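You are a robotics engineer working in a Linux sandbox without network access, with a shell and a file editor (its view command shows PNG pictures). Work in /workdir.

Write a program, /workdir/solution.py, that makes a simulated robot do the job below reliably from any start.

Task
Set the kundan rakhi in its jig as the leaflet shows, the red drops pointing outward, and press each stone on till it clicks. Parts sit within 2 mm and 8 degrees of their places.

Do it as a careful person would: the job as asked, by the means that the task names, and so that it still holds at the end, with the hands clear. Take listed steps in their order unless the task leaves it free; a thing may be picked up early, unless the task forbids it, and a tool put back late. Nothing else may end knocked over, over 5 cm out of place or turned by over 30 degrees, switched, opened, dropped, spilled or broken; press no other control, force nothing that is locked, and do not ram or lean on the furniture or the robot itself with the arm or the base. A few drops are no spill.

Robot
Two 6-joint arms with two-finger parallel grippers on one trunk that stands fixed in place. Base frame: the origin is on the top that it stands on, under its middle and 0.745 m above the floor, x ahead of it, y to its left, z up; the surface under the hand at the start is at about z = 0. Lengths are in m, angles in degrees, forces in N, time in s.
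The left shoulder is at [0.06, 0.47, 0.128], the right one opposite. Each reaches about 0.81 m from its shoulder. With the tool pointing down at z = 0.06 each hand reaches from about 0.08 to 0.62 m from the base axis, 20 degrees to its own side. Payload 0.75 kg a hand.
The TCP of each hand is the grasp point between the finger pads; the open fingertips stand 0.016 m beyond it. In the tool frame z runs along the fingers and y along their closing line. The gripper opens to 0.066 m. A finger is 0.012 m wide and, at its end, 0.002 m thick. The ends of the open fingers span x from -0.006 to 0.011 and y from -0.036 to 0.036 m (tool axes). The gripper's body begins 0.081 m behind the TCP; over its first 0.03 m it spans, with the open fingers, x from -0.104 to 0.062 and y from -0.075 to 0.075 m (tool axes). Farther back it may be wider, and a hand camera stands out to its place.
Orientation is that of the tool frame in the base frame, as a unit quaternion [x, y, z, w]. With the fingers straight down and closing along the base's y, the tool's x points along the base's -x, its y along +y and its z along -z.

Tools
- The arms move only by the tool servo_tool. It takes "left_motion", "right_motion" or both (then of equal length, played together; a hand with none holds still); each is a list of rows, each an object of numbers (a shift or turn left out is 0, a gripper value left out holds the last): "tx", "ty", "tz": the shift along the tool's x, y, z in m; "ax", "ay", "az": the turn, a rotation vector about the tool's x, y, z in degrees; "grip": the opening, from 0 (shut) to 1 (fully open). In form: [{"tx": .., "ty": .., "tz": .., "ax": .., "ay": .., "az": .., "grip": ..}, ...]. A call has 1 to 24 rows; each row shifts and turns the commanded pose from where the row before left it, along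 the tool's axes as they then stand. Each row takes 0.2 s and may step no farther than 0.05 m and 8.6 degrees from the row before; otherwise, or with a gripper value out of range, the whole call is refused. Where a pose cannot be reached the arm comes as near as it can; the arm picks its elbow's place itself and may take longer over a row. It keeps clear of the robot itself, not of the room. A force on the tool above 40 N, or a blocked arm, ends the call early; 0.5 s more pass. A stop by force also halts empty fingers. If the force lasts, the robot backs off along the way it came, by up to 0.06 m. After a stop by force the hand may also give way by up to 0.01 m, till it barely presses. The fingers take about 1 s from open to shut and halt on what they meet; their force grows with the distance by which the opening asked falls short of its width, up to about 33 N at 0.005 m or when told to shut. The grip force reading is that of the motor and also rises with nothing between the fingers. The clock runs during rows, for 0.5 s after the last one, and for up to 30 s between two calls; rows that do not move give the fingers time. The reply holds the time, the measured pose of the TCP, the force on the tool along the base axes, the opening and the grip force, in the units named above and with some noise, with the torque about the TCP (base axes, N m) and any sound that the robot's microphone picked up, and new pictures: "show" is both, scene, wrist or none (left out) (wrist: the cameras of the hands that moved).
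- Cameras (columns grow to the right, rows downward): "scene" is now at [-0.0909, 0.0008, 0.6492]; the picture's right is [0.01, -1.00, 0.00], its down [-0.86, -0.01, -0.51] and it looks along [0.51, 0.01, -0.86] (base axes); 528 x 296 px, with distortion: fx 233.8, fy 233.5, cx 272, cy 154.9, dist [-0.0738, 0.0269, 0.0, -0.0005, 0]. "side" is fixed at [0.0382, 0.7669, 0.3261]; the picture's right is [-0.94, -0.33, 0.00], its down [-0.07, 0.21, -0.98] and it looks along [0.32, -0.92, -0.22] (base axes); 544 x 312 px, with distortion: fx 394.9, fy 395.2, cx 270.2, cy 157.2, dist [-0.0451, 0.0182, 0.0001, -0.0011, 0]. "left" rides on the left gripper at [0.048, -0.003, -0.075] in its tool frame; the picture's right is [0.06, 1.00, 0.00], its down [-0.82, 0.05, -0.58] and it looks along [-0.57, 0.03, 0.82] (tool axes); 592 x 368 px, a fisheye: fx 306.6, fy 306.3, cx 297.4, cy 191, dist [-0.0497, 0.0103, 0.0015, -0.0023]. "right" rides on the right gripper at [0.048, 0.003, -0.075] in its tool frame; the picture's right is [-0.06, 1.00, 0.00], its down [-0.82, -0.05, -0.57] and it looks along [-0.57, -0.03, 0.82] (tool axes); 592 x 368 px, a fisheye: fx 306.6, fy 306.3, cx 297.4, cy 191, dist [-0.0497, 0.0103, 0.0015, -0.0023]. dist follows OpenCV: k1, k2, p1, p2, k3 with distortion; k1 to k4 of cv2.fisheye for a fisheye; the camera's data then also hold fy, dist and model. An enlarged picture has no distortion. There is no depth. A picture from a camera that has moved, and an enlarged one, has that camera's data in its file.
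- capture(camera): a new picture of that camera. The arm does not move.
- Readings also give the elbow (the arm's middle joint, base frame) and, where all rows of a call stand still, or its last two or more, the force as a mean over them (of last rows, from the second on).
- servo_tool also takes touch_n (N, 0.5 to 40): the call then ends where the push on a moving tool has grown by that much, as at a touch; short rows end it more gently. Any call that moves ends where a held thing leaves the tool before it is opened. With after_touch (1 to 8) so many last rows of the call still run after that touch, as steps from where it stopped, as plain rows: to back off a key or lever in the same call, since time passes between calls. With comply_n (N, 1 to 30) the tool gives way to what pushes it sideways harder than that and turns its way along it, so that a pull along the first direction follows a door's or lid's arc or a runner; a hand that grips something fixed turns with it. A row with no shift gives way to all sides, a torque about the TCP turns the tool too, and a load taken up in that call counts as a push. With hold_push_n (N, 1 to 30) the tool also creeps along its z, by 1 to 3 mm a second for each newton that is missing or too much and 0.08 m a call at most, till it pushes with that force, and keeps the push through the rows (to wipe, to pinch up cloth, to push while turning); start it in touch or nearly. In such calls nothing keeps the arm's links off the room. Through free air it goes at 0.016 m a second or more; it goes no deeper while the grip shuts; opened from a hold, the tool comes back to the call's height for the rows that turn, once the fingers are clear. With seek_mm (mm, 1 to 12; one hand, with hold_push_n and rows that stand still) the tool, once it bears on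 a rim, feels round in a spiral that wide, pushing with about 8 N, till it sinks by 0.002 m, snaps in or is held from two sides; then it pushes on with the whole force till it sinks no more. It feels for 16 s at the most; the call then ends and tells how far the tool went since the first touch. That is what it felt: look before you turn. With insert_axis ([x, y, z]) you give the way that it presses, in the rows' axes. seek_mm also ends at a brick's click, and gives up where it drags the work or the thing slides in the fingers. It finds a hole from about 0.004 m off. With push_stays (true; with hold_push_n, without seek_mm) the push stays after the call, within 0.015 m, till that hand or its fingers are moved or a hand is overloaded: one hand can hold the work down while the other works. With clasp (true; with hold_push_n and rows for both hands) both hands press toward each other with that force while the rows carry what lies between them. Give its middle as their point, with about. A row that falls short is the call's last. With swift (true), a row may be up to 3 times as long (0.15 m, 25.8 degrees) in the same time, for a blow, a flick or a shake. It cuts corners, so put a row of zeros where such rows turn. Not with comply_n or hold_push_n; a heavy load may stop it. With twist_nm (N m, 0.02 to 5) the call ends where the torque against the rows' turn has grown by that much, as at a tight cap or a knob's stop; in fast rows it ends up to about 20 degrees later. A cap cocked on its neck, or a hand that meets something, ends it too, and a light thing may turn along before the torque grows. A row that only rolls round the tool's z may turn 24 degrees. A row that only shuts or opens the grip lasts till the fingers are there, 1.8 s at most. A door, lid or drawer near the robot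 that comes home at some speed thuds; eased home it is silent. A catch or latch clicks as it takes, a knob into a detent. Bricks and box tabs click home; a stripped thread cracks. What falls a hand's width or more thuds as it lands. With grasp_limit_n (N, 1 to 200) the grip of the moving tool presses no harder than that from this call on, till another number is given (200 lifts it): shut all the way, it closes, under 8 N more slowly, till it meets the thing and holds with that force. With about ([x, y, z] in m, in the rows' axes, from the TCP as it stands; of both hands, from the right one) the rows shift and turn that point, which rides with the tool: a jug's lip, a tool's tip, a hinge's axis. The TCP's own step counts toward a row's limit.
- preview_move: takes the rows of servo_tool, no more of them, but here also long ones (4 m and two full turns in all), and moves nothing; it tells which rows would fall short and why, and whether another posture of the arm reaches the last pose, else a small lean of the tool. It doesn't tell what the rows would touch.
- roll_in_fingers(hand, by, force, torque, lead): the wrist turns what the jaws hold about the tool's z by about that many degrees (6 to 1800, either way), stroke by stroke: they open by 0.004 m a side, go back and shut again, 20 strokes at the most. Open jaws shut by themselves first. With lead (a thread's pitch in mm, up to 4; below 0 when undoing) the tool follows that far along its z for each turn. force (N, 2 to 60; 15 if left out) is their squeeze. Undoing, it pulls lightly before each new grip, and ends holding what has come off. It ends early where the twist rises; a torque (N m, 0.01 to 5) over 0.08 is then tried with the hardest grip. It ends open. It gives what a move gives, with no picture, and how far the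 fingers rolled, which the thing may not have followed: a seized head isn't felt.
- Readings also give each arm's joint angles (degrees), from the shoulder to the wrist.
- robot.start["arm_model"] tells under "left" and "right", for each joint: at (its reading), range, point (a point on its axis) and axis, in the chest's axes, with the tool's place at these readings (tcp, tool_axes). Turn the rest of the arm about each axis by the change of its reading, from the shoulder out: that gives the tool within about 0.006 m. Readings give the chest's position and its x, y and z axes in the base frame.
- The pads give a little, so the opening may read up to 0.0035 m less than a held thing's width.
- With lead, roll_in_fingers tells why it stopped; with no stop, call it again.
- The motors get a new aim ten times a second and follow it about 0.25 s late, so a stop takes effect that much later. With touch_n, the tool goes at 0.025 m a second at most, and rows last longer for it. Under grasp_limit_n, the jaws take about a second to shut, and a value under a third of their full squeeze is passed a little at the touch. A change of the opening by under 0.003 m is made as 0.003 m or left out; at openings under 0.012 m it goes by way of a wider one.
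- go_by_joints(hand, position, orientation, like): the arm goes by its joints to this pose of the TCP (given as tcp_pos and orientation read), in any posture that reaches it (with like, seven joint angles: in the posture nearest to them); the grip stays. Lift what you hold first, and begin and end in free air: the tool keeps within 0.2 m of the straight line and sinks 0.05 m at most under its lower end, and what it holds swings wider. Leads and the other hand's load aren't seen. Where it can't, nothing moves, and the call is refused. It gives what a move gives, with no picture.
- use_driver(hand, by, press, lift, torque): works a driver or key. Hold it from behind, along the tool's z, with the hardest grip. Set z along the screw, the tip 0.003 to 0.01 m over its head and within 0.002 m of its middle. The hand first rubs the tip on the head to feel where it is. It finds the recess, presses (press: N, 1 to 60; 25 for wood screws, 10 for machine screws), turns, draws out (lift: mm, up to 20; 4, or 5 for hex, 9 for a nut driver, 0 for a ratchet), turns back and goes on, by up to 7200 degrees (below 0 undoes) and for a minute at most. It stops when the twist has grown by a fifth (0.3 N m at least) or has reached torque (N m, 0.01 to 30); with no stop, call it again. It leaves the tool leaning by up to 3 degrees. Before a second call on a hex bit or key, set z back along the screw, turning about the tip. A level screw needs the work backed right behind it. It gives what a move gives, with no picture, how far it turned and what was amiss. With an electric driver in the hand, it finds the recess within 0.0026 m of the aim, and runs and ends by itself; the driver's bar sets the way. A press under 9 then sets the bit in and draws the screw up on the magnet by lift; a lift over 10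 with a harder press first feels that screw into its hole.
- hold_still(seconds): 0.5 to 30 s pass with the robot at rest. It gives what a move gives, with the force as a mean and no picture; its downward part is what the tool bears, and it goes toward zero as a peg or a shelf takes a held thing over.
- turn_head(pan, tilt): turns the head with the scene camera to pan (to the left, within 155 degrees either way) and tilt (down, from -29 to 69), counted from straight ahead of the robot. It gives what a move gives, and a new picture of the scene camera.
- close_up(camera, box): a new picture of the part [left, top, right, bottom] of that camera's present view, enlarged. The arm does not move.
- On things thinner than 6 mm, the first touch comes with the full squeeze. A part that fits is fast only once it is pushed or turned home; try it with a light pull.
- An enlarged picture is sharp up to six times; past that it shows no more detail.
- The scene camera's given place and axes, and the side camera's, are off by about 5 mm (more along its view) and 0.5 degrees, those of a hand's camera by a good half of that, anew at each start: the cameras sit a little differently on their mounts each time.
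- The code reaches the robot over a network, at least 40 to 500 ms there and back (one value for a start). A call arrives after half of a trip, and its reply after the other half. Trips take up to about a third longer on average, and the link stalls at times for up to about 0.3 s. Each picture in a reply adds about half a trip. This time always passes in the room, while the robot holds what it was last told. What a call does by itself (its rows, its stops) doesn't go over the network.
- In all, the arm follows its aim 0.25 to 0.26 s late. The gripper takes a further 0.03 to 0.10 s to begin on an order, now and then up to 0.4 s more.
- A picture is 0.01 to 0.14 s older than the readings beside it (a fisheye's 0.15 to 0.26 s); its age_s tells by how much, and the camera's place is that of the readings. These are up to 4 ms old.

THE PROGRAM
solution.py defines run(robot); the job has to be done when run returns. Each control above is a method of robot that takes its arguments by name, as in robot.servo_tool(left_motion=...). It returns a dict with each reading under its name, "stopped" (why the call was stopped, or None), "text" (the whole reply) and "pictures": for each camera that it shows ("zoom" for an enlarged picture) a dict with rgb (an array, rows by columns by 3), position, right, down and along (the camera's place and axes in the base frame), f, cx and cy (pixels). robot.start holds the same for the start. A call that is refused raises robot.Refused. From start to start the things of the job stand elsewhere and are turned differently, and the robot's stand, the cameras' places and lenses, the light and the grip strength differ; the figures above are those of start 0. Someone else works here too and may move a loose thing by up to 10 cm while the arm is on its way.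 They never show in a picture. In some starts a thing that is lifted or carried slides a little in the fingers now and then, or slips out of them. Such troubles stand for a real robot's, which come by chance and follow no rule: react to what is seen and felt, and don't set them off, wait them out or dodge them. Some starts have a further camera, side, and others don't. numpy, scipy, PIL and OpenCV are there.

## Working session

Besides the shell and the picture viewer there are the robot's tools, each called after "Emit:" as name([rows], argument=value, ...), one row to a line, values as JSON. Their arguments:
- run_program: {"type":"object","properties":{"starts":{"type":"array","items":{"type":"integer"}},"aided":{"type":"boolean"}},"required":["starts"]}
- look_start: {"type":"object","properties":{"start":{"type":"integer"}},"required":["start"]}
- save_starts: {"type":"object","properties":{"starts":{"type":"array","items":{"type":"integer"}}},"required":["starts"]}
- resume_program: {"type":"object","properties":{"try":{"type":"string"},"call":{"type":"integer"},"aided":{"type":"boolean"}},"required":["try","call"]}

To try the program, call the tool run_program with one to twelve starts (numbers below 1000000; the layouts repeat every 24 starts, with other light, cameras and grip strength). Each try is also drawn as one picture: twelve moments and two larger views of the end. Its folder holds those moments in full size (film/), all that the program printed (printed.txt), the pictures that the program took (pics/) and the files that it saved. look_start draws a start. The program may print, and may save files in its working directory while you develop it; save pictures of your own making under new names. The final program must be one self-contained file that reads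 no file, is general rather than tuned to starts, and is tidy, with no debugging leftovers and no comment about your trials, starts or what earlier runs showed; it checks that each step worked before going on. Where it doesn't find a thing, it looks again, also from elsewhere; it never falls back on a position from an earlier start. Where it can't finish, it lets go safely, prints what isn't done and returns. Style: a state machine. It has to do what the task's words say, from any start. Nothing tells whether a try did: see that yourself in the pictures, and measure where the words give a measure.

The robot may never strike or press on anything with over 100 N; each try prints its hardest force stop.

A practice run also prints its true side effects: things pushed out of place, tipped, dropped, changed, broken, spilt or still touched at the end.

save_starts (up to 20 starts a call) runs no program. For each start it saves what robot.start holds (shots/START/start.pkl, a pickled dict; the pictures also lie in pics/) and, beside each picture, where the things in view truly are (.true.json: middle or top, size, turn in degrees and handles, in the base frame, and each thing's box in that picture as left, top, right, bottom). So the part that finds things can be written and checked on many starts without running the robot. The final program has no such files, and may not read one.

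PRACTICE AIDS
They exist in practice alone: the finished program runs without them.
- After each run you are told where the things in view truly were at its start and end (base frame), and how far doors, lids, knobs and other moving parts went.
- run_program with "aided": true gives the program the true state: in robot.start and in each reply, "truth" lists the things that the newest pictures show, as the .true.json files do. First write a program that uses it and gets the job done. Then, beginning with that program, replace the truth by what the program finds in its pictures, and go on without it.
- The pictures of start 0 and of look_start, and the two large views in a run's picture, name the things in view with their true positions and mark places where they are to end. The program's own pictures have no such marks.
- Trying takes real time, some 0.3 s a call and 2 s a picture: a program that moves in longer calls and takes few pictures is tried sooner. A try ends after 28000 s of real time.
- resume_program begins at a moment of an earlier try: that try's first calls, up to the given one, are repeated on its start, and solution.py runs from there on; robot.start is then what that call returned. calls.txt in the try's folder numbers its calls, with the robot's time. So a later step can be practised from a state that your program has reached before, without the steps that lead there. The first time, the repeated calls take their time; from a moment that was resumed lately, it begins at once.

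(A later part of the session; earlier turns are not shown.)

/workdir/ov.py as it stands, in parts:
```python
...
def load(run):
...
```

```bash
cd /workdir && cat src/d_arm.py
```

```text
# ----------------------------------------------------------------------- arms

FULL_OPENING = 66.0
WRIST_TO_TCP = 200.0
LONGEST_STRETCH = 600.0
FRICTION_BAND = np.array([0.2, 0.85, 0.5, 0.2, 0.2, 0.15]) * DEGREE
COMPLIANCE = 1 / np.array([43e3, 200e3, 180e3, 10.4e3, 37.1e3, 10.4e3])


class Setback(Exception):
    """A step did not go as it should."""


def rows_for(change):
    """The rows of servo_tool that add up to a change of pose, in a straight line."""
    ahead, twist = np.split(vector_of(change), 2)
    count = int(max(np.linalg.norm(ahead) / 45, np.linalg.norm(twist) / (8 * DEGREE))) + 1
    steps = [motion(np.r_[0, 0, 0, -twist * k / count])[:3, :3] @ ahead for k in range(count)]
    return [dict(zip(("tx", "ty", "tz", "ax", "ay", "az"), (np.r_[step / 1000, twist / DEGREE] / count).tolist()))
            for step in steps]


class Chain:
    """The kinematics of one arm."""

    def __init__(self, model, chest):
        self.used = [k for k, axis in enumerate(model["axis"]) if any(axis)]
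        self.rest = np.array(model["at"])[self.used] * DEGREE
        self.points = (np.array(model["point"])[self.used] + chest) * 1000
        axes = np.array(model["axis"])[self.used]
        self.axes = axes / np.linalg.norm(axes, axis=1, keepdims=True)
        self.limits = np.array(model["range"])[self.used] * DEGREE
        self.home = pose(Rotation.from_matrix(np.array(model["tool_axes"]).T).as_matrix(),
                         (np.array(model["tcp"]) + chest) * 1000)
        self.shoulder = self.points[1]

    def forward(self, joints):
        """The tool's pose, and its motion about the base's origin for each joint."""
        link, axes, points = np.eye(4), [], []
        for axis, point, angle in zip(self.axes, self.points, joints - self.rest):
            axes.append(link[:3, :3] @ axis)
            points.append(link[:3, :3] @ point + link[:3, 3])
            rotation = cv2.Rodrigues(axis * angle)[0]
            link = link @ pose(rotation, point - rotation @ point)
        return link @ self.home, np.c_[np.cross(points, axes), axes].T

    def tool(self, joints):
        return self.forward(joints)[0]

    def stretch(self, tool):
        return np.linalg.norm(carry(tool, (0, 0, -WRIST_TO_TCP)) - self.shoulder)

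    def solve(self, goal, joints=None):
        """The joint angles for a tool pose, or None."""
        if joints is None:
            toward = goal[:2, 3] - self.shoulder[:2]
            joints = np.array([np.arctan2(toward[1], toward[0]) * self.axes[0, 2], 0.4, 1.3, 0, 1.4, 0])
            joints[5] = heading(inverse(self.tool(joints)) @ goal) * DEGREE * np.sign(
                self.axes[5] @ self.home[:3, 2])
        for _ in range(40):
            tool, jacobian = self.forward(joints)
            miss = vector_of(inverse(tool) @ goal)
            if abs(miss).max() < 1e-5:
                return np.r_[joints[:5], wrapped(joints[5], 2 * np.pi)]
            step = np.linalg.lstsq(adjoint(inverse(tool)) @ jacobian, miss, rcond=None)[0]
            joints = joints + step * min(1, 0.4 / abs(step).max())
        return None


class Arm:
    """One arm with its gripper and camera. Poses are true ones: the readings, less their errors."""

    def __init__(self, robot, side):
        self.robot, self.side = robot, side
        self.chain = Chain(robot.start["arm_model"][side], np.array(robot.start["chest position"]))
        self.lens = robot.start["pictures"][side]
        self.take(robot.start)
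        self.given_mount = inverse(self.chain.tool(self.joints)) @ camera_pose(self.lens)
        self.mount = self.given_mount
        self.offsets = np.zeros(6)
        self.aim = self.chain.tool(self.joints)
        self.sag = np.array([0, -0.45, 0, 0, 0, 0]) * DEGREE
        self.clicked = False

    def take(self, reply):
        read = pose(Rotation.from_quat(reply[self.side + "_orientation"]).as_matrix(),
                    np.array(reply[self.side + "_tcp_pos"]) * 1000)
        rounded = np.array(reply[self.side + "_joint angles"])[self.chain.used] * DEGREE
        exact = self.chain.solve(read, rounded)
        self.joints = rounded if exact is None else exact
        self.width = reply[self.side + "_width"] * 1000
        self.push = reply[self.side + "_wrist_force"][2]

    @property
    def tool(self):
        return self.chain.tool(self.joints + self.offsets)

    def fingers(self):
        return moved(finger_shape(self.width), self.tool)

    def joints_for(self, goal, stretch=591.0, margin=8.0):
        """The readings at which the tool has a pose, or None if it is out of reach."""
        joints = self.chain.solve(goal) if self.chain.stretch(goal) <= stretch else None
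        if joints is None:
            return None
        joints = wrapped(joints - self.offsets, 2 * np.pi)
        low, high = self.chain.limits.T
        return joints if ((joints > low + margin * DEGREE) & (joints < high - margin * DEGREE)).all() else None

    def near(self, goal, joints=None):
        """The readings for a pose close to given ones."""
        joints = self.joints if joints is None else joints
        exact = self.chain.solve(goal, joints + self.offsets)
        if exact is None:
            raise Setback("out of reach")
        return joints + wrapped(exact - self.offsets - joints, 2 * np.pi)

    def outward(self, goal):
        way = np.r_[goal[:2, 3] - self.chain.shoulder[:2], 0]
        return way / np.linalg.norm(way)

    def drawn_in(self, goal):
        """A pose, shifted toward the shoulder if it is too far."""
        return shift(*-1.1 * max(self.chain.stretch(goal) - LONGEST_STRETCH, 0) * self.outward(goal)) @ goal

    def send(self, aims, opening=None, rest=1):
        """Plays a path of the motors' aims, given as joint angles."""
        rows = []
        for joints in aims:
            after = self.chain.tool(joints)
            rows += rows_for(inverse(self.aim) @ after)
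            self.aim = after
        rows += [{"tx": 0.0} for _ in range(rest)]
        if opening is not None:
            rows[0]["grip"] = float(np.clip(opening / FULL_OPENING, 0, 1))
        for first in range(0, len(rows), 24):
            reply = self.robot.servo_tool(**{self.side + "_motion": rows[first:first + 24]})
            self.take(reply)
            self.clicked |= any(sound in str(reply.get("heard")) for sound in ("snap", "click"))
            if reply.get("heard"): self.robot.say("  heard", reply["heard"])  #D
            if reply["stopped"]:
                self.aim = self.chain.tool(self.joints)
                raise Setback(reply["stopped"])

    def grip(self, opening):
        self.send([], opening, rest=4)

    def follow(self, path, opening=None):
        """Moves through free air along joint readings, aiming past each joint's friction and sag."""
        aims, lead = [], self.sag + 1
        for before, after in zip([self.joints, *path], path):
            last, lead = lead, self.sag + FRICTION_BAND * np.clip((after - before) / (0.05 * DEGREE), -1, 1)
            if abs(lead - last)[1:3].max() > FRICTION_BAND[2]:
                aims.append(before + lead)
            aims.append(after + lead)
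        self.send(aims, opening)
        slid = abs(after - before) > 0.1 * DEGREE
        self.sag = np.clip(self.sag + 0.6 * slid * np.clip(after - self.joints, -DEGREE, DEGREE),
                           -2 * DEGREE, 2 * DEGREE)

    def go(self, *goals, opening=None):
        """Moves in straight lines, turning the wrist the way its joints allow."""
        path = [self.joints]
        for goal in map(self.drawn_in, goals):
            start, end = path[-1], self.joints_for(goal, LONGEST_STRETCH + 2, margin=0)
            if end is None:
                raise Setback("out of reach")
            here = self.chain.tool(start + self.offsets)[:3, 3]
            count = int(max(np.linalg.norm(goal[:3, 3] - here) / 35, abs(end - start).max() / (7 * DEGREE))) + 1
            for share in np.arange(1, count + 1) / count:
                between = start + (end - start) * share
                turned = self.chain.tool(between + self.offsets)[:3, :3]
                path.append(self.near(self.drawn_in(pose(turned, here + (goal[:3, 3] - here) * share)), between))
        self.follow(path[1:], opening)

    def settle(self, goal, point=FINGERTIP, aside=0.55, height=1.0):
        """Brings a point of the tool to where it is at a pose. Friction makes a joint that turns back
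        lag widely, so the tool comes down at a slant and creeps on the same way."""
        slant = carry(turn(z=45), 2.1 * self.outward(goal)) + [0, 0, 6]
        for slack in (1, 1.3, 1.8, 2.2):
            self.follow([self.near(self.drawn_in(shift(*slant * share) @ goal)) for share in (2.7, 1.6, 1)])
            for _ in range(6):
                gap = carry(self.tool, point) - carry(goal, point)
                if np.hypot(*gap[:2]) < aside * slack and abs(gap[2]) < height * slack:
                    self.robot.say("  settled", slack, _, gap, deg(vector_of(inverse(goal) @ self.tool))[3:])  #D
                    return
                aim = self.chain.solve(shift(*-0.65 * gap) @ self.aim, self.joints)
                if gap[2] < -height * slack or aim is None:
                    break
                self.send([aim], rest=0)
        raise Setback("the hand does not get to its place")

    def bearing_down(self, goal, point):
        """A function that sinks the tool to a pose and pushes down at a point of it with a given force."""
        joints = self.near(goal)
        aim = self.chain.solve(self.aim, self.joints)
        lead = self.sag if aim is None else wrapped(aim - self.joints, 2 * np.pi)
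        tool, motions = self.chain.forward(joints + self.offsets)
        down = np.array([0, 0, -1.0])
        give = COMPLIANCE * (motions.T @ np.r_[down, np.cross(carry(tool, point), down)])
        return lambda force: self.send([joints + lead + give * force])

    def look(self, point, radius):
        """An enlarged picture of what lies within a radius of a point."""
        box = box_around(self.lens, self.tool @ self.mount, point, radius)
        view = View(self.robot.close_up(camera=self.side, box=box)["pictures"]["zoom"])
        exact = self.chain.solve(view.camera @ inverse(self.given_mount), self.joints)
        if exact is not None:
            self.joints = exact
        view.camera = self.tool @ self.mount
        return view


class Calibration:
    """Finds an arm's zero errors, its camera's mount and the backing's place from all sightings."""

    SIGMAS = np.r_[10, 10, 10, 1e-5, 1e-5, 1.0, [3 * DEGREE] * 6, [4] * 3, [0.35 * DEGREE] * 3]

    def __init__(self, arm, backing):
        self.arm, self.backing, self.first = arm, backing, backing
        self.sightings = []

    def add(self, view, fit, of_fingers=False):
        slack = spread(0.1, 0.3) if of_fingers else spread(0.2, 0.15)
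        weight = fit.information @ np.linalg.inv(np.eye(6) + slack @ fit.information)
        self.sightings.append((None if of_fingers else self.arm.joints, inverse(view.camera) @ fit.pose, weight))
        for _ in range(3):
            self.improve()

    def improve(self):
        arm = self.arm
        state = np.r_[vector_of(inverse(self.first) @ self.backing), arm.offsets,
                      vector_of(inverse(arm.given_mount) @ arm.mount)]
        normal, gradient = np.diag(self.SIGMAS ** -2), state / self.SIGMAS ** 2
        for joints, seen, weight in self.sightings:
            jacobian = np.zeros((6, 18))
            jacobian[:, 12:] = adjoint(inverse(seen))
            if joints is None:
                miss = vector_of(arm.mount @ seen)
            else:
                tool, motions = arm.chain.forward(joints + arm.offsets)
                miss = vector_of(inverse(self.backing) @ tool @ arm.mount @ seen)
                jacobian[:, :12] = np.c_[-np.eye(6), adjoint(inverse(self.backing)) @ motions]
            trust = weight / (1 + miss @ weight @ miss / 50)
            normal += jacobian.T @ trust @ jacobian
            gradient += jacobian.T @ trust @ miss
        step = -np.linalg.solve(normal, gradient)
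        self.backing = self.backing @ motion(step[:6])
        arm.offsets = arm.offsets + step[6:12]
        arm.mount = arm.mount @ motion(step[12:])
```

```bash
cd /workdir && cat src/e_survey.py src/f_plan.py
```

```text
# --------------------------------------------------------------------- survey

# The share of a thing's patch that its telling surface takes at the least.
SHARES = {"wood": 1.0, "gold": 0.45, "white": 0.15, "red": 0.15, "green": 0.15}


@dataclass
class Patch:
    """Something that stands out from its ground, as seen from straight above."""
    middle: np.ndarray
    width: float
    shares: dict
    ground: str

    def doubt(self, width, surface):
        """How unlike it is to a thing of a given width and surface that lies on the mat."""
        colour = 3 * max(1 - self.shares[surface] / SHARES[surface], 0)
        foreign = 3 * min(max(self.shares[gem] / SHARES[gem] for gem in {"red", "green"} - {surface}), 1)
        size = (self.width - width - 3) / (1.5 + 0.04 * width)
        return colour ** 2 + foreign ** 2 + size ** 2 + 6 * (self.ground != "mat")


def chart_of(views, middle, reach, step):
    """A level around a point: its points, and their tones against those of the mat."""
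    across = np.arange(-reach, reach, step)
    points = np.dstack([*np.meshgrid(across, across), np.zeros((len(across),) * 2)]) + middle
    tones, margins = np.zeros(points.shape, np.float32), np.zeros(points.shape[:2])
    for view in views:
        pixels = view.project(points).astype(np.float32)
        margin = np.minimum(pixels, view.size - 1 - pixels).min(2)
        better = margin > margins
        tones[better] = cv2.remap(view.tone, pixels, None, cv2.INTER_LINEAR)[better]
        margins[better] = margin[better]
    seen = tones[margins > 0]
    tones -= np.median(seen[seen[:, 2] < np.percentile(seen[:, 2], 20)], 0)
    tones[margins <= 0] = TONES["table"]
    return points, tones


def patches_on(views, middle, reach, step):
    """What stands out within reach of a point, taken to lie at that point's height."""
    def worked(image, operation, diameter):
        return cv2.morphologyEx(image, operation, cv2.getStructuringElement(cv2.MORPH_ELLIPSE, (diameter,) * 2))

    points, tones = chart_of(views, middle, reach, step)
    light = tones[..., 2].copy()
    tones[..., 2] -= worked(worked(light, cv2.MORPH_CLOSE, 15 // step), cv2.MORPH_OPEN, 75 // step)
    marked = np.uint8((np.hypot(tones[..., 0], tones[..., 1]) > 0.27) | (tones[..., 2] > 0.5))
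    marked = worked(marked, cv2.MORPH_CLOSE, 3)
    _, holes, sizes, _ = cv2.connectedComponentsWithStats(1 - marked, connectivity=4)
    marked[sizes[holes, cv2.CC_STAT_AREA] < (40 / step) ** 2] = 1
    count, labels = cv2.connectedComponents(worked(marked, cv2.MORPH_OPEN, 9))
    depth = cv2.distanceTransform(marked, cv2.DIST_L2, 5)
    surfaces = np.array([TONES[surface] / np.linalg.norm(TONES[surface]) for surface in SHARES])
    patches = []
    for own in (labels == label for label in range(1, count)):
        width = (2 * depth[own].max() - 1) * step
        if np.ptp(points[own], axis=0).max() < 1.6 * width + 25:
            amounts = tones[own] @ surfaces.T
            shares = np.bincount(amounts.argmax(1), amounts.max(1) > 0.4, len(SHARES)) / own.sum()
            beside = (worked(np.uint8(own), cv2.MORPH_DILATE, 21 // step) > 0) & ~own
            patches.append(Patch(points[own].mean(0), width, dict(zip(SHARES, shares)),
                                 "table" if np.percentile(light[beside], 75) > 0.55 else "mat"))
    return patches


# ------------------------------------------------------------------- planning

# Corners of the gripper's body in the tool frame.
BODY = np.array(list(product((-104, 62), (-75, 75), (-81, -111))), float)
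LEAFLET_FOOT = 165.0
LEAFLET_SLOPE = np.tan(25 * DEGREE)


def strain(arm, tool, backing):
    """How awkward a pose is for an arm; infinite if it is out of reach or too near the leaflet or the table."""
    body = carry(tool, BODY) - backing[:3, 3]
    if (body[:, 0] > LEAFLET_FOOT + LEAFLET_SLOPE * (body[:, 2] + FELT_HEIGHT)).any() or body[:, 2].min() < 15:
        return np.inf
    joints = arm.joints_for(tool)
    if joints is None:
        return np.inf
    return (max(arm.chain.stretch(tool) - 555, 0) / 16) ** 2 + (joints[5] / (150 * DEGREE)) ** 4


def grasps_of(kind):
    """Poses of the tool on a part, each with its cost, the upright ones first."""
    for tilt, yaw in product(sorted(range(-32, 33, 4), key=abs), range(0, 360, min(kind.period, 180))):
        tips = shift(*kind.tips) @ shift(z=5 * abs(np.sin(tilt * DEGREE)))
        yield (tilt / 7) ** 2, tips @ turn(z=yaw) @ turn(y=tilt) @ DOWN @ shift(*-FINGERTIP)


def best_seat(arm, kind, seat, grasp, backing):
    """Of a seat's equal turns, the easiest one that keeps the fingers off the borders, and its strain."""
    turns = [seat @ turn(z=angle) for angle in range(0, 360, kind.period)]
    return min(((strain(arm, backing @ turned @ grasp, backing), turned) for turned in turns
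                if abs((turned @ grasp)[:2, 1] @ seat[:2, 3]) <= 0.3 * np.hypot(*seat[:2, 3])),
               key=lambda option: option[0], default=(np.inf, seat))


def best_grasp(arm, kind, part, seat, backing):
    """The grasp with which an arm best takes a part and sets it on its seat, and its cost."""
    best = np.inf, None
    for cost, grasp in grasps_of(kind):
        if cost < best[0]:
            cost += strain(arm, part @ grasp, backing)
        if cost < best[0]:
            cost += best_seat(arm, kind, seat, grasp, backing)[0]
        if cost < best[0]:
            best = cost, grasp
    return best


def facing(arm, point, rotation, distance):
    """The tool's pose at which its camera sees a point from a distance, just clear of the fingertips."""
    ray = FINGERTIP + [8, 0, 0] - arm.mount[:3, 3]
    return shift(*point) @ rotation @ shift(*-arm.mount[:3, 3] - ray * distance / np.linalg.norm(ray))


def varied_views(arm, backing, count):
    """Poses that show the backing with the joints set as differently as can be, the easiest first."""
    options = []
    tilts = [(0, 0), (20, 0), (-20, 0), (0, 20), (0, -25), (15, -20), (-15, -20), (15, 20), (-15, 20), (0, 35)]
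    for yaw, tilt, distance in product(range(-173, 180, 30), tilts, (150, 190)):
        tool = facing(arm, backing[:3, 3], turn(z=yaw) @ DOWN @ turn(*tilt), distance)
        tips = carry(tool, FINGERTIP + [[0, 36, 0], [0, -36, 0]])
        cost = strain(arm, tool, backing) if tips[:, 2].min() > backing[2, 3] + 35 else np.inf
        if cost < 6:
            options.append((cost + np.hypot(*tilt) / 10 - distance / 100, arm.joints_for(tool), tool))
    chosen = sorted(options, key=lambda option: option[0])[:1]
    while len(chosen) < min(count, len(options)):
        chosen.append(max(options, key=lambda option: min(
            np.linalg.norm((option[1] - other[1]) * [1, 1, 1, 1, 1, 0.4]) for other in chosen)))
    return [tool for _, _, tool in chosen[:1] + sorted(chosen[1:], key=lambda option: option[1][5])]
```

```bash
cd /workdir && cat src/g_job.py rec.py dev.py ov.py an12.py build.sh
```

```text
# -------------------------------------------------------------- state machine

CHART_HEIGHT = 19.0
ON_POST = -7.0
TRAVEL_HEIGHT = 42.0
HEAD_TURNS = ((0, 57), (35, 57), (-35, 57), (0, 40), (0, 69), (70, 57), (-70, 57))
JIG_WIDTH = 100.0
GOOD_SUPPORT = 0.45
MOST_SETBACKS = 8


class Job:
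    """Each state is a method that does its step, checks it and returns the next state."""

    def __init__(self, robot):
        self.robot = robot
        self.arms = [Arm(robot, side) for side in ("left", "right")]
        self.arm = None
        self.todo = list(LEAFLET)
        self.built = []
        self.jig = None
        self.patches = []
        self.backings = {}
        self.part = self.grasp = self.held = self.seat = None
        self.setbacks = 0

    def run(self):
        state = self.survey
        while state:
            self.robot.say(state.__name__, self.kind.name if self.todo else "")  #D
            try:
                state = state()
            except (Setback, self.robot.Refused) as setback:
                self.robot.say("SETBACK", setback)  #D
                self.setbacks += 1
                state = self.finish

    @property
    def kind(self):
        return self.todo[0][0]

    @property
    def backing(self):
        """Where the backing is by the working arm's own measure."""
        return self.backings.get(self.arm, shift(*self.jig[:2], FELT_HEIGHT))

    def rakhi(self):
        return moved(BACKING + self.built, self.backing)

    # Moves and looks that several states share.

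    def raised(self, tool):
        lowest = carry(tool, FINGERTIP + [[0, 35, 0], [0, -35, 0]])[:, 2].min()
        return shift(z=max(FELT_HEIGHT + TRAVEL_HEIGHT - lowest, 0)) @ tool

    def travel(self, goal, opening=None):
        self.arm.go(self.raised(self.arm.tool), self.raised(goal), goal, opening=opening)

    def park(self, arm):
        place = shift(*arm.chain.shoulder + [270, 0, 130]) @ DOWN
        if np.linalg.norm(arm.tool[:3, 3] - place[:3, 3]) > 30:
            arm.go(shift(z=max(130 - arm.tool[2, 3], 0)) @ arm.tool, place)

    def sight(self, tag, shape, guess, radius, uncertainty, reach, around=(), **search):
        view = self.arm.look(guess[:3, 3], radius + reach)
        fit = find_shape(view, shape, guess, uncertainty, reach, around=[*self.arm.fingers(), *around], **search)
        self.robot.say("  ", tag, deg(vector_of(inverse(guess) @ fit.pose)), round(fit.support, 2), fit.edges)  #D
        self.robot.keep.append(dict(tag=tag, call=len(self.robot.log) - 1, side=self.arm.side, camera=view.camera, tool=self.arm.tool, width=self.arm.width, guess=guess, pose=fit.pose, support=fit.support, edges=fit.edges, kind=self.kind.name, backing=self.backing, step=13 - len(self.todo)))  #D
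        return view, fit

    def sight_part(self, tag, guess, uncertainty, reach, around=(), **search):
        return self.sight(tag, self.kind.shape, guess, 1.5 * self.kind.half + 3, uncertainty, reach, around, **search)[1]

    def sight_backing(self):
        in_hand = [] if self.held is None else moved(self.kind.shape, self.arm.tool @ self.held)
        _, fit = self.sight("backing", BACKING + untraced(self.built), levelled(self.backing), 50, spread(1.5, (0.4, 0.4, 1)), 5, in_hand)
        if fit.support < GOOD_SUPPORT:
            raise Setback("the backing is not where it was")
        self.backings[self.arm] = fit.pose

    def sight_held(self):
        fit = self.sight_part("held", self.arm.tool @ self.held, spread(1, 2), 3, self.rakhi())
        if fit.support < GOOD_SUPPORT - 0.15:
            raise Setback("the part is not seen in the fingers")
        self.held = inverse(self.arm.tool) @ fit.pose

    # The states.

    def survey(self):
        """Finds the jig and what lies around it with the head camera."""
        for arm in self.arms:
            self.park(arm)
        for pan, tilt in HEAD_TURNS:
            lens = self.robot.turn_head(pan=pan, tilt=tilt)["pictures"]["scene"]
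            whole = self.scene_view([0, 0, *lens["rgb"].shape[1::-1]])
            jig = jig_among(patches_on([whole], (300, 0, CHART_HEIGHT), 600, 3))
            if jig is None:
                continue
            views = [self.scene_view(box_around(lens, camera_pose(lens), jig.middle + [x, y, 0], 115))
                     for x, y in product((-60, 110), (-150, 150))]
            self.patches = patches_on(views, jig.middle, 350, 1)
            self.jig = (jig_among(self.patches) or jig).middle
            self.robot.say("  jig", self.jig, len(self.patches))  #D
            return self.choose
        return self.finish

    def scene_view(self, box):
        return View(self.robot.close_up(camera="scene", box=box)["pictures"]["zoom"])

    def choose(self):
        """Picks the part for the leaflet's next step, and the arm and grasp for it."""
        if not self.todo:
            return self.finish
        kind, seat = self.todo[0]
        doubts = [patch.doubt(2 * kind.half, kind.surface) for patch in self.patches]
        options = []
        for arm, (index, doubt) in product(self.arms, enumerate(doubts)):
            if doubt < min(doubts) + 3:
                backing = self.backings.get(arm, shift(*self.jig[:2], FELT_HEIGHT))
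                part = shift(*(self.patches[index].middle - self.jig)[:2], ON_POST) @ levelled(backing)
                cost, grasp = best_grasp(arm, kind, part, seat, backing)
                options.append((cost + 2 * (arm is not self.arm), index, arm, part, grasp))
        cost, index, arm, self.part, self.grasp = min(options, key=lambda option: option[0])
        self.robot.say("  plan", arm.side, round(cost, 1), round(doubts[index], 1), self.part[:3, 3], "tilt", round(180 - lean(self.grasp)))  #D
        if self.arm not in (None, arm):
            self.park(self.arm)
        self.arm = arm
        if arm not in self.backings:
            return self.calibrate
        del self.patches[index]
        return self.locate

    def calibrate(self):
        """Learns the arm's errors from views of the backing and of its own fingers."""
        arm, shape = self.arm, BACKING + untraced(self.built)
        calibration = Calibration(arm, self.backing)
        views = varied_views(arm, self.backing, 10)
        for tool in views:
            self.travel(shift(*calibration.backing[:3, 3] - calibration.first[:3, 3]) @ tool, FULL_OPENING)
            if calibration.sightings:
                view, fit = self.sight("cal", shape, calibration.backing, 52, spread(5, 3), 10,
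                                       headings=(-2, 0, 2), rises=(-4, 0, 4))
            else:
                view, fit = self.sight("cal0", shape, calibration.backing, 50, spread(15, 6), 30,
                                       headings=range(-42, 43, 6), rises=range(-18, 19, 6))
                fit = fit_shape(view, shape, fit.pose, spread(15, 6), arm.fingers(), reaches=(14, 8, 5, 3, 3))
                self.robot.say("   refit", round(fit.support, 2), fit.edges)  #D
            if fit.support > GOOD_SUPPORT:
                calibration.add(view, fit)
        if len(calibration.sightings) < 5:
            raise Setback("the backing is not seen")
        self.backings[arm] = calibration.backing
        ray = FINGERTIP - arm.mount[:3, 3]
        tool = shift(*self.backing[:3, 3]) @ pose(views[0][:3, :3]) @ shift(*-FINGERTIP - 0.55 * ray)
        self.travel(tool)
        for opening in (45, 30):
            arm.grip(opening)
            view, fit = self.sight_fingers()
            if fit.support > GOOD_SUPPORT:
                calibration.add(view, fit, of_fingers=True)
        self.backings[arm] = calibration.backing
        self.robot.say("  offsets", np.degrees(arm.offsets), "mount", deg(vector_of(inverse(arm.given_mount) @ arm.mount)), "B", deg(vector_of(self.backing)))  #D
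        return self.choose

    def sight_fingers(self):
        arm = self.arm
        view = arm.look(carry(arm.tool, FINGERTIP), 32)
        fit = find_shape(view, finger_shape(arm.width), arm.tool, spread(4, 0.4), 10, rises=(-6, -3, 0, 3, 6), around=self.rakhi())
        self.robot.say("   fingers", deg(vector_of(inverse(arm.tool) @ fit.pose)), round(fit.support, 2), fit.edges)  #D
        self.robot.keep.append(dict(tag="fingers", call=len(self.robot.log) - 1, side=self.arm.side, camera=view.camera, tool=self.arm.tool, width=self.arm.width, pose=fit.pose, support=fit.support, edges=fit.edges, kind=self.kind.name, backing=self.backing, step=13 - len(self.todo)))  #D
        return view, fit

    def locate(self):
        """Finds the part with the hand camera."""
        kind = self.kind
        self.travel(shift(z=35) @ self.part @ self.grasp, 2 * kind.half + 14)
        step = 15 if kind.is_stone else 6
        fit = self.sight_part("locate", self.part, spread(8, (0.5, 0.5, 10)), 15, headings=range(0, kind.period, step), rises=(0, -10))
        if fit.support < GOOD_SUPPORT:
            raise Setback("the part is not there")
        self.part = levelled(fit.pose)
        _, self.grasp = best_grasp(self.arm, kind, self.part, self.todo[0][1], self.backing)
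        return self.take

    def take(self):
        """Grips the part and lifts it."""
        arm, kind = self.arm, self.kind
        goal = shift(z=14) @ self.part @ self.grasp
        if np.linalg.norm(vector_of(inverse(arm.tool) @ goal)[3:]) > 15 * DEGREE:
            self.travel(goal)
        else:
            arm.go(goal)
        fit = self.sight_part("near", self.part, spread(2, (0.5, 0.5, 3)), 3)
        if fit.support < GOOD_SUPPORT:
            raise Setback("the part is not there")
        self.part = levelled(fit.pose)
        arm.settle(self.part @ self.grasp, aside=0.8, height=0.45)
        self.sight_part("between", self.part, spread(2, (0.5, 0.5, 3)), 3)  #D
        arm.grip(0)
        self.robot.say("   width", round(arm.width - 2 * kind.half, 1))  #D
        if abs(arm.width + 1.2 - 2 * kind.half) > 2:
            raise Setback("the fingers did not close on the part")
        self.held = inverse(self.grasp)
        return self.bring

    def bring(self):
        """Carries the part to just over its seat."""
        arm, kind = self.arm, self.kind
        _, self.seat = best_seat(arm, kind, self.todo[0][1], inverse(self.held), self.backing)

        def over_seat(height):
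            return shift(z=height) @ self.backing @ self.seat @ inverse(self.held)

        arm.go(shift(z=12) @ arm.tool)
        self.travel(over_seat(kind.hover + 9))
        self.sight_held()
        self.sight_backing()
        arm.settle(over_seat(kind.hover), self.held[:3, 3], aside=0.45)
        self.sight_held()  #D
        self.sight_backing()  #D
        self.robot.say("   hover", self.off_seat())  #D
        return self.press if kind.is_stone else self.lower

    def off_seat(self):  #D
        return deg(vector_of(inverse(self.backing @ self.seat) @ self.arm.tool @ self.held))  #D

    def lower(self):
        """Lowers a border or the tile over its step."""
        arm = self.arm
        seat = self.backing @ self.seat
        push = arm.bearing_down(shift(z=1.4) @ seat @ inverse(self.held), self.held[:3, 3])
        for force in (0, 1, 2, 3, 5, 7):
            push(force)
            self.robot.say("   push", force, self.off_seat(), arm.push)  #D
            if (arm.tool @ self.held)[2, 3] < seat[2, 3] + 2:
                break
        return self.release

    def press(self):
        """Presses a stone on its stud till it clicks."""
        arm = self.arm
        seat = self.backing @ self.seat
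        push = arm.bearing_down(seat @ inverse(self.held), self.held[:3, 3])
        arm.clicked = False
        for force in range(0, 31, 3):
            push(force)
            self.robot.say("   push", force, self.off_seat(), arm.push)  #D
            if arm.clicked or arm.push > 30:
                break
        push(0)
        self.robot.say("   relaxed", self.off_seat(), arm.push)  #D
        return self.release

    def release(self):
        arm = self.arm
        arm.grip(2 * self.kind.half + 3.6)
        self.held = None
        arm.go(shift(z=20) @ arm.tool)
        arm.grip(min(2 * self.kind.half + 25, FULL_OPENING))
        return self.inspect

    def inspect(self):
        """Checks that the part sits in its place."""
        self.sight_backing()
        seat = self.backing @ self.seat
        fit = self.sight_part("SEATED", seat, spread(2, (2, 2, 5)), 4, self.rakhi())
        self.built += moved(self.kind.shape, self.seat)
        self.todo.pop(0)
        return self.choose

    def finish(self):
        """Takes the hands clear and tells what is not done."""
        for arm in self.arms:
            self.park(arm)
        if self.todo:
            print("Not done:", ", ".join(kind.name for kind, _ in self.todo))


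def jig_among(patches):
    jig = min(patches, key=lambda patch: patch.doubt(JIG_WIDTH, "red"), default=None)
    return jig if jig and jig.doubt(JIG_WIDTH, "red") < 5 else None


def run(robot):
    robot = Rec(robot)  #D
    try: Job(robot).run()  #D
    finally: robot.save()  #D
    return  #D
    Job(robot).run()


import pickle, os
np.set_printoptions(precision=2, suppress=True, linewidth=200)
class Rec:
    def __init__(s, robot):
        s._r = robot; s.start = robot.start; s.Refused = robot.Refused; s.note = None
        s.log = [('start', {}, robot.start, None)]; s.out = open('notes.txt', 'w'); s.now = robot.start.get('t', 0); s.keep = []
    def __getattr__(s, n):
        f = getattr(s._r, n)
        def g(**kw):
            r = f(**kw); d = dict(r)
            d['pictures'] = {c: {k: v for k, v in p.items() if k != 'rgb'} for c, p in r.get('pictures', {}).items()}
            s.log.append((n, kw, d, s.note)); s.now = r.get('t', s.now); return r
        return g
    def say(s, *a):
        print('[%d %.0fs]' % (len(s.log) - 1, s.now), *a, file=s.out, flush=True)
    def save(s): pickle.dump(s.log, open('log.pkl', 'wb')); pickle.dump(s.keep, open('keep.pkl', 'wb'))
def deg(v): return np.r_[v[:3], np.degrees(v[3:])]
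import sys,glob,json,pickle,time,os
import numpy as np,cv2
from mont import mont
from plot import plot
np.set_printoptions(precision=2,suppress=True,linewidth=200)
for _f in sorted(glob.glob('/workdir/src/[a-z]_*.py')): exec(compile(open(_f).read(),_f,'exec'))
def draw(view,solids,ground='mat',z=1.0,reach=3):
    o=outline_of(view,solids,ground)
    im=cv2.resize(np.clip(255*(view.colour/255)**.75,0,255).astype(np.uint8)[...,::-1],None,fx=z,fy=z,interpolation=cv2.INTER_CUBIC)
    if len(o.pixels)==0: return im
    d,w=edges_near(view,o,reach)
    for k,u in enumerate(o.pixels):
        col=(0,255,0) if (w[k]>0 and abs(d[k])<1.5) else (255,80,0)
        cv2.circle(im,tuple(np.round(((u+.5)*z-.5)*4).astype(int)),4,col,-1,cv2.LINE_AA,2)
    return im
def deg(v): return np.r_[v[:3],np.degrees(v[3:])]
from dev import *
def load(run):
    log=pickle.load(open(f'runs/{run}/log.pkl','rb'));keep=pickle.load(open(f'runs/{run}/keep.pkl','rb'))
    files=sorted(glob.glob(f'runs/{run}/pics/*zoom*.png'))
    zc=[i for i,l in enumerate(log) if 'zoom' in l[2].get('pictures',{})]
    assert len(files)==len(zc),(len(files),len(zc))
    fm=dict(zip(zc,files))
    def view(call,camera=None):
        p=dict(log[call][2]['pictures']['zoom']);p['rgb']=cv2.imread(fm[call])[...,::-1].copy()
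        v=View(p)
        if camera is not None: v.camera=camera
        return v
    return log,keep,view
from dev import *
log=pickle.load(open(f'runs/{sys.argv[1]}/log.pkl','rb'));side=sys.argv[2];a,b=int(sys.argv[3]),int(sys.argv[4])
class R: start=log[0][2]
A=Arm(R,side);C=A.tool;Cl=C;ql=A.joints
for k,(n,kw,r,note) in enumerate(log):
    if side+'_motion' not in kw: continue
    q0=A.joints;T0=A.tool;A.take(r)
    for row in kw[side+'_motion']: C=C@motion([row.get(x,0)*1e3 for x in('tx','ty','tz')]+[row.get(x,0)*DEGREE for x in('ax','ay','az')])
    qc=A.chain.solve(C,A.joints)
    u=np.r_[(C[:3,3]-A.chain.shoulder)[:2],0];u/=np.linalg.norm(u);M=np.array([u,np.cross([0,0,1],u),[0,0,1]])
    if a<=k<b: print(k,len(kw[side+'_motion']),'dcmd',M@(C-Cl)[:3,3],'dp',M@(A.tool-T0)[:3,3],'lag',M@(A.tool-C)[:3,3],'lead',np.degrees(wrapped(qc-A.joints,2*np.pi)))
    Cl=C
cd /workdir
if [ "$1" = final ]; then cat src/[a-z]_*.py | grep -v '#D$' > solution.py; else cat src/[a-z]_*.py rec.py > solution.py; fi
python3 -m py_compile solution.py && wc -l solution.py
```

```bash
cd /workdir && ls runs | tail -12 && cat runs/015_start8/notes.txt | tail -32; python3 - <<'E'
from ov import *
log,keep,view=load('015_start8')
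for k in range(54,len(log)):
    n,kw,r,_=log[k]
    side='right' if 'right_motion' in kw else 'left'
    rows=kw.get(side+'_motion',[])
    print(k,n,len(rows),[x.get('grip') for x in rows if 'grip' in x],r.get('t'),r.get(side+'_width'),r.get(side+'_gripper_force'),r.get(side+'_wrist_force'),r.get(side+'_tcp_pos'),r.get('stopped'),r.get('heard'))
E
```

```text
014_start11
014_start19
014_start2
014_start20
014_start27
014_start37
014_start4
014_start46
014_start8
015_start0
015_start8
015_start9
[19 31s]    cal [-0.83  0.43  0.27  0.55  0.2  -0.17] 0.91 281
[21 36s]    cal [-0.13 -0.07  0.12  0.43  0.08 -0.04] 0.89 259
[23 40s]    cal [-0.03  0.1   0.08 -0.13 -0.02 -0.07] 0.91 252
[26 47s]    cal [ 0.29 -0.51  0.09 -0.24 -0.01 -0.07] 0.8 232
[28 51s]    cal [-0.21 -0.08  0.15 -0.    0.09 -0.1 ] 0.89 260
[30 54s]    cal [-0.22  0.14 -0.33 -0.16 -0.07 -0.  ] 0.99 261
[34 63s]    fingers [-0.39 -0.23 -0.64  0.1   0.06 -0.35] 0.89 140
[36 65s]    fingers [ 0.02 -0.12 -0.58 -0.04 -0.23 -0.36] 0.89 205
[36 65s]   offsets [-0.87 -0.12  0.23 -0.74  0.06 -1.39] mount [ 2.51  2.4  -0.57 -0.25 -0.26  0.13] B [ 353.31 -141.63   26.2    -0.     -0.     -1.08]
[36 65s] choose crystal border
[36 65s]   plan right 3.8 4.5 [438.44 -13.94  19.2 ] tilt 8
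[36 65s] locate crystal border
[39 72s]    locate [ 4.29  1.21  0.16 -0.25 -0.35  0.11] 0.88 635
[39 72s] take crystal border
[41 73s]    near [-0.32  0.71  0.94 -0.32 -0.25  0.13] 0.78 840
[45 79s]   settled 1.3 2 [-0.13  0.15 -0.11] [ 0.26 -0.44 -0.11]
[46 79s]    between [ 0.41 -0.6  -0.58 -0.54 -0.28 -0.19] 0.8 861
[47 80s]    width -1.4
[47 80s] bring crystal border
[51 88s]    held [ 0.09 -0.57 -0.59 -0.26  0.16 -0.49] 0.72 730
[52 88s]    backing [-0.62 -0.19  0.04 -0.1   0.03 -0.08] 0.94 217
[61 98s]   settled 1.3 3 [0.04 0.45 0.69] [-0.14 -0.28 -0.03]
[62 98s]    held [-0.02  0.52 -0.37  0.27 -0.15  0.03] 0.72 750
[63 98s]    backing [ 0.16 -0.07 -0.32 -0.16 -0.06  0.  ] 0.92 226
[63 98s]    hover [ 0.43  0.25  6.14  0.   -0.4   0.02]
[63 98s] lower crystal border
[64 99s]    push 0 [-0.3  -0.32  0.57  0.15 -0.14  0.15] 2.7
[64 99s] release crystal border
[67 108s] inspect crystal border
[68 108s]    backing [-3.45 -2.95  0.   -0.04  0.05  0.02] 0.08 24
[68 108s] SETBACK the backing is not where it was
[68 108s] finish crystal border
54 servo_tool 1 [] 91.3 0.0428 32.7 [0.5, 1.7, 3.3] [0.3504, -0.13, 0.0514] None None
55 servo_tool 1 [] 92.2 0.0428 32.5 [0.7, 1.4, 2.5] [0.3498, -0.1305, 0.0496] None None
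56 servo_tool 1 [] 93.0 0.0428 33.0 [-0.8, -0.1, 2.9] [0.3499, -0.1307, 0.0487] None None
57 servo_tool 1 [] 93.8 0.0428 33.4 [-3.2, -2.4, 2.1] [0.3506, -0.1317, 0.0479] None None
58 servo_tool 6 [] 95.6 0.0428 33.0 [2.9, 2.5, 3.6] [0.3508, -0.1295, 0.0551] None None
59 servo_tool 1 [] 96.4 0.0428 33.1 [2.0, 2.2, 2.4] [0.3501, -0.1302, 0.0518] None None
60 servo_tool 1 [] 97.2 0.0428 33.1 [0.6, 1.1, 3.7] [0.3507, -0.1297, 0.0515] None None
61 servo_tool 1 [] 98.0 0.0428 33.5 [1.0, 2.1, 3.7] [0.3508, -0.13, 0.0498] None None
62 close_up 0 [] None None None None None None None
63 close_up 0 [] None None None None None None None
64 servo_tool 2 [] 99.3 0.0428 33.5 [1.0, 1.9, 2.7] [0.3514, -0.1304, 0.0438] None None
65 servo_tool 4 [0.7242424242424244] 101.1 0.0478 0.0 [3.1, 4.9, 4.3] [0.3515, -0.1307, 0.0428] None None
66 servo_tool 3 [] 102.3 0.0478 0.1 [0.6, 0.1, -5.5] [0.3517, -0.1299, 0.0666] None None
67 servo_tool 4 [1.0] 108.5 0.0488 0.0 [6.2, 7.1, -2.7] [0.3524, -0.1297, 0.0681] None None
68 close_up 0 [] None None None None None None None
69 servo_tool 17 [] 112.7 0.0488 0.1 [2.2, 0.7, -3.1] [0.3276, -0.4619, 0.2629] None None
```

```bash
cd /workdir && ls runs/015_start8 runs/015_start8/film; cat runs/015_start8/printed.txt | head -30; ls runs/015_start8/pics | tail
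```

```text
runs/015_start8:
calls.txt
film
film.png
keep.pkl
log.pkl
notes.txt
pics
printed.txt
solution.py

runs/015_start8/film:
00_0s.png
01_11s.png
02_17s.png
03_31s.png
04_40s.png
05_51s.png
06_60s.png
07_71s.png
08_77s.png
09_93s.png
10_98s.png
11_113s.png
Not done: crystal border, ball chain border, ruby border, centre tile, white stone, red drop stone, red drop stone, red drop stone, red drop stone, green stone, green stone, green stone, green stone
063_zoom.json
063_zoom.png
064_zoom.json
064_zoom.png
076_zoom.json
076_zoom.png
077_zoom.json
077_zoom.png
083_zoom.json
083_zoom.png
```

```bash
cd /workdir && grep -E "plan|hover|push|relaxed|heard|SEATED|SETBACK" runs/015_start0/notes.txt | cut -c1-110
```

```text
[8 9s]   plan left 2.0 1.2 [381.57 189.35  20.  ] tilt 0
[37 84s]   plan left 0.0 1.2 [385.45 189.71  22.19] tilt 0
[68 124s]    hover [ 0.13 -0.19  5.64  0.1  -0.06 -0.14]
[69 126s]    push 0 [-0.15 -0.35  1.79  0.02 -0.13 -0.13] 2.9
[74 131s]    SEATED [-0.08 -0.09  0.02  0.08 -0.38 -0.18] 0.67 654
[74 131s]   plan left 0.0 1.4 [304.99 266.12  22.06] tilt 0
[97 161s]    hover [0.32 0.6  5.63 0.63 0.06 0.05]
[98 164s]    push 0 [ 0.37 -0.99  2.24  0.11 -0.15  0.1 ] 4.6
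[99 165s]    push 1 [ 0.48 -1.38  1.74  0.04 -0.3  -0.02] 8.2
[104 170s]    SEATED [ 0.28  0.23  0.45 -0.45 -1.93 -0.12] 0.67 241
[104 170s]   plan left 0.0 2.5 [385.72 265.64  21.77] tilt 0
[124 196s]    hover [-0.24 -0.19  4.94 -0.36 -0.25 -0.42]
[125 199s]    push 0 [-0.13 -0.1   3.23 -0.43 -0.16  0.07] 5.3
[126 200s]    push 1 [-0.2  -0.    3.14 -0.32 -0.12  0.07] 7.4
[127 201s]    push 2 [-0.23  0.03  2.74 -0.15  0.06  0.19] 8.3
[128 202s]    push 3 [-0.3  -0.04  2.44 -0.16  0.06  0.18] 9.2
[129 204s]    push 5 [-0.26 -0.05  2.26 -0.12 -0.05  0.07] 11.2
[130 205s]    push 7 [-0.33  0.02  2.16 -0.12 -0.04  0.07] 16.2
[135 210s]    SEATED [-0.1  -0.07 -0.17 -0.1  -0.47  0.1 ] 0.79 559
[135 210s]   plan left 0.0 1.6 [317.73 194.2   21.89] tilt 0
[154 237s]    hover [-0.14  0.53  7.83  0.36  0.16  0.17]
[155 239s]    push 0 [ 0.6  -0.12  3.46  0.27 -0.09  0.25] 4.9
[156 240s]    push 1 [ 0.6  -0.14  1.75  0.26 -0.08  0.23] 5.1
[161 246s]    SEATED [ 0.32 -0.01 -0.41 -0.09 -0.57  0.07] 0.95 563
[161 246s]   plan right 4.3 1.6 [ 360.28 -129.16   20.  ] tilt 8
[190 319s]   plan right 2.9 1.6 [ 360.89 -125.06   20.57] tilt 8
[210 344s]    hover [ 0.04 -0.08  5.49  1.69 -0.75  0.71]
[211 347s]    push 0 [-0.3   0.03 15.01  1.48 -0.46  0.05] -2.9
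[212 348s]    push 3 [-1.35 -1.24  8.73  0.79  0.   -0.01] -2.2
[213 349s]    push 6 [-1.97 -2.07  4.13  0.26  0.4  -0.02] 3.2
[214 351s]    push 9 [-2.07 -2.07  3.73  0.26  0.4  -0.02] 6.0
[215 352s]    push 12 [-2.32 -1.86  2.95  0.22  0.51 -0.27] 13.6
[216 353s]    push 15 [-1.76 -1.98 -1.41  0.03  0.68 -0.39] 10.7
[217 354s]    push 18 [-1.6  -2.17 -2.38 -0.01  0.79 -0.43] 13.7
[218 356s]    push 21 [-1.56 -2.52 -3.64 -0.2   0.96 -0.43] 18.7
[219 357s]    push 24 [-1.49 -2.41 -3.91  0.04  1.31 -0.66] 21.9
[220 358s]   heard snap
[220 358s]    push 27 [-1.63 -2.68 -5.09  0.1   1.46 -0.41] 29.4
[221 360s]    relaxed [-1.   -1.95 -0.12 -0.14  0.49 -0.18] -3.0
[226 365s]    SEATED [-0.2  -0.05  0.6   0.64 -1.04  0.85] 0.65 82
[226 365s]   plan right 6.4 0.4 [ 406.35 -125.62   20.55] tilt 16
[251 398s]    hover [ 0.1  -0.3   4.71 -0.06  0.06  0.11]
[252 400s]    push 0 [ 0.62  0.16  3.43  0.07 -0.07  0.22] -0.9
[253 401s]    push 3 [-0.26 -0.09  1.84  0.14  0.04 -0.03] 1.0
[254 403s]    push 6 [-2.02 -0.87  1.8   0.43  0.41  0.01] 0.8
[255 404s]    push 9 [-1.93 -1.03  1.3   0.55  0.38 -0.13] 9.1
[256 405s]    push 12 [-1.84 -1.07  1.24  0.76  0.54 -0.2 ] 10.7
[257 406s]   heard snap
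[257 406s]    push 15 [-1.61 -1.37  0.54  0.89  0.5  -0.34] 13.3
[258 408s]    relaxed [-1.44 -1.41  0.87  0.36  0.21 -0.16] -2.5
[263 413s]    SEATED [-0.2  -0.06  0.45 -0.16  0.22  1.11] 0.81 223
[263 413s]   plan right 2.7 0.4 [ 318.09 -166.34   20.4 ] tilt 4
[284 441s]    hover [-0.14  0.31  6.36 -0.29 -0.49  0.09]
[285 443s]    push 0 [-0.37  0.28  1.43  0.32  0.22  0.08] 1.2
[286 444s]    push 3 [ 0.19 -0.61  1.19  0.37  0.11  0.06] 0.9
[287 446s]    push 6 [ 0.27 -0.6   1.04  0.46 -0.1   0.21] 6.5
[288 447s]    push 9 [ 0.41 -0.77  0.88  0.66 -0.27  0.29] 6.3
[289 448s]    push 12 [ 0.43 -1.08  0.91  0.58 -0.69  0.19] 6.4
[290 449s]   heard snap
[290 449s]    push 15 [ 0.22 -0.96  0.06  0.68 -0.9   0.54] 13.1
[291 451s]    relaxed [-0.06 -1.08  1.8   0.26  0.06  0.07] -4.8
[296 456s]    SEATED [-0.19  0.    0.76  0.18 -0.57  1.04] 0.65 208
[296 456s]   plan right 7.6 0.4 [362.27 -86.07  20.64] tilt 12
[317 493s]    hover [ 0.16 -0.19  5.4  -0.04  0.83  0.31]
[318 495s]    push 0 [ 0.07  0.15  1.98 -0.16 -0.27 -0.05] 0.2
[319 497s]    push 3 [-0.37  0.39  1.48 -0.39  0.16  0.21] 2.6
[320 498s]    push 6 [-0.51  0.69  1.31 -0.46  0.52  0.46] 3.7
[321 499s]    push 9 [-0.58  0.98  1.   -0.63  1.1   0.69] 4.1
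[322 500s]   heard snap
[322 500s]    push 12 [-0.58  0.97  0.16 -1.04  1.68  0.87] 10.5
[323 502s]    relaxed [-0.31  0.55  1.83 -0.29 -0.06  0.18] -3.7
[328 507s]    SEATED [-0.22  0.07  0.69  0.68  1.64  2.15] 0.61 183
[328 507s]   plan right 1.3 0.0 [405.35 -46.61  20.8 ] tilt 4
[358 553s]    hover [-0.57  0.14  4.44  0.22 -0.78 -0.26]
[359 556s]    push 0 [ 0.03  1.22  1.16  0.12 -0.03 -0.14] 0.6
[360 557s]    push 3 [ 0.07  1.25  1.05  0.01  0.01 -0.15] -0.4
[361 558s]    push 6 [ 0.02  1.1   0.13 -0.06  0.15 -0.16] 5.0
[362 560s]    push 9 [ 0.02  1.1   0.13 -0.06  0.16 -0.01] 5.9
[363 561s]   heard snap
[363 561s]    push 12 [ 0.13  1.07 -1.07 -0.17  0.2   0.09] 5.1
[364 562s]    relaxed [ 0.19  1.45 -0.14 -0.25 -0.02  0.1 ] -5.6
[369 567s]    SEATED [-0.06  0.08  0.2   0.18  2.65 -1.32] 0.85 246
[369 567s]   plan left 3.8 1.6 [320.   -48.31  22.  ] tilt 8
[399 612s]    hover [ 0.25  0.31  5.81  0.16  0.12 -0.36]
[400 614s]    push 0 [ 0.52  0.4   2.22 -0.06  0.2  -0.13] 3.7
[401 616s]    push 3 [ 0.5   0.24  1.61 -0.1   0.23  0.32] 8.5
[402 617s]   heard snap
[402 617s]    push 6 [0.17 0.44 0.75 0.   0.46 0.2 ] 13.5
[403 618s]    relaxed [ 0.3   0.79  0.78  0.09  0.21 -0.01] 2.9
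[408 623s]    SEATED [-0.07  0.23  0.71 -0.27 -0.11 -0.06] 0.59 140
[408 623s]   plan right 9.3 1.1 [ 360.79 -166.94   20.84] tilt 16
[436 664s]    hover [-0.1  -0.81  6.39 -0.92 -1.11 -0.41]
[437 666s]    push 0 [-0.36 -1.19  7.27  0.4  -0.66  0.21] -2.7
[438 668s]    push 3 [-0.55 -1.19  7.19  0.39 -0.55  0.23] 1.7
[439 669s]    push 6 [-2.32 -3.95  5.3  -0.33  0.02  0.3 ] 2.1
[440 670s]    push 9 [-2.7  -4.26  4.75 -0.69 -0.11  0.4 ] 7.4
[441 671s]    push 12 [-3.04 -4.44  3.44 -0.93 -0.14  0.53] 12.3
[442 672s]    push 15 [-3.08 -4.25  2.7  -1.31 -0.27  0.71] 14.7
[443 674s]    push 18 [-3.36 -4.36  2.48 -1.55 -0.29  0.85] 19.2
[444 675s]    push 21 [-3.87 -4.81  0.88 -1.8  -0.21  0.99] 22.8
[445 676s]    push 24 [-4.59 -5.   -1.93 -2.41 -0.01  1.19] 24.1
[446 677s]    push 27 [-5.06 -4.97 -2.02 -2.67  0.08  1.42] 23.8
[447 679s] SETBACK stopped in row 2 (right hand): the force on the tool passed its limit at 40 N (the readings
```

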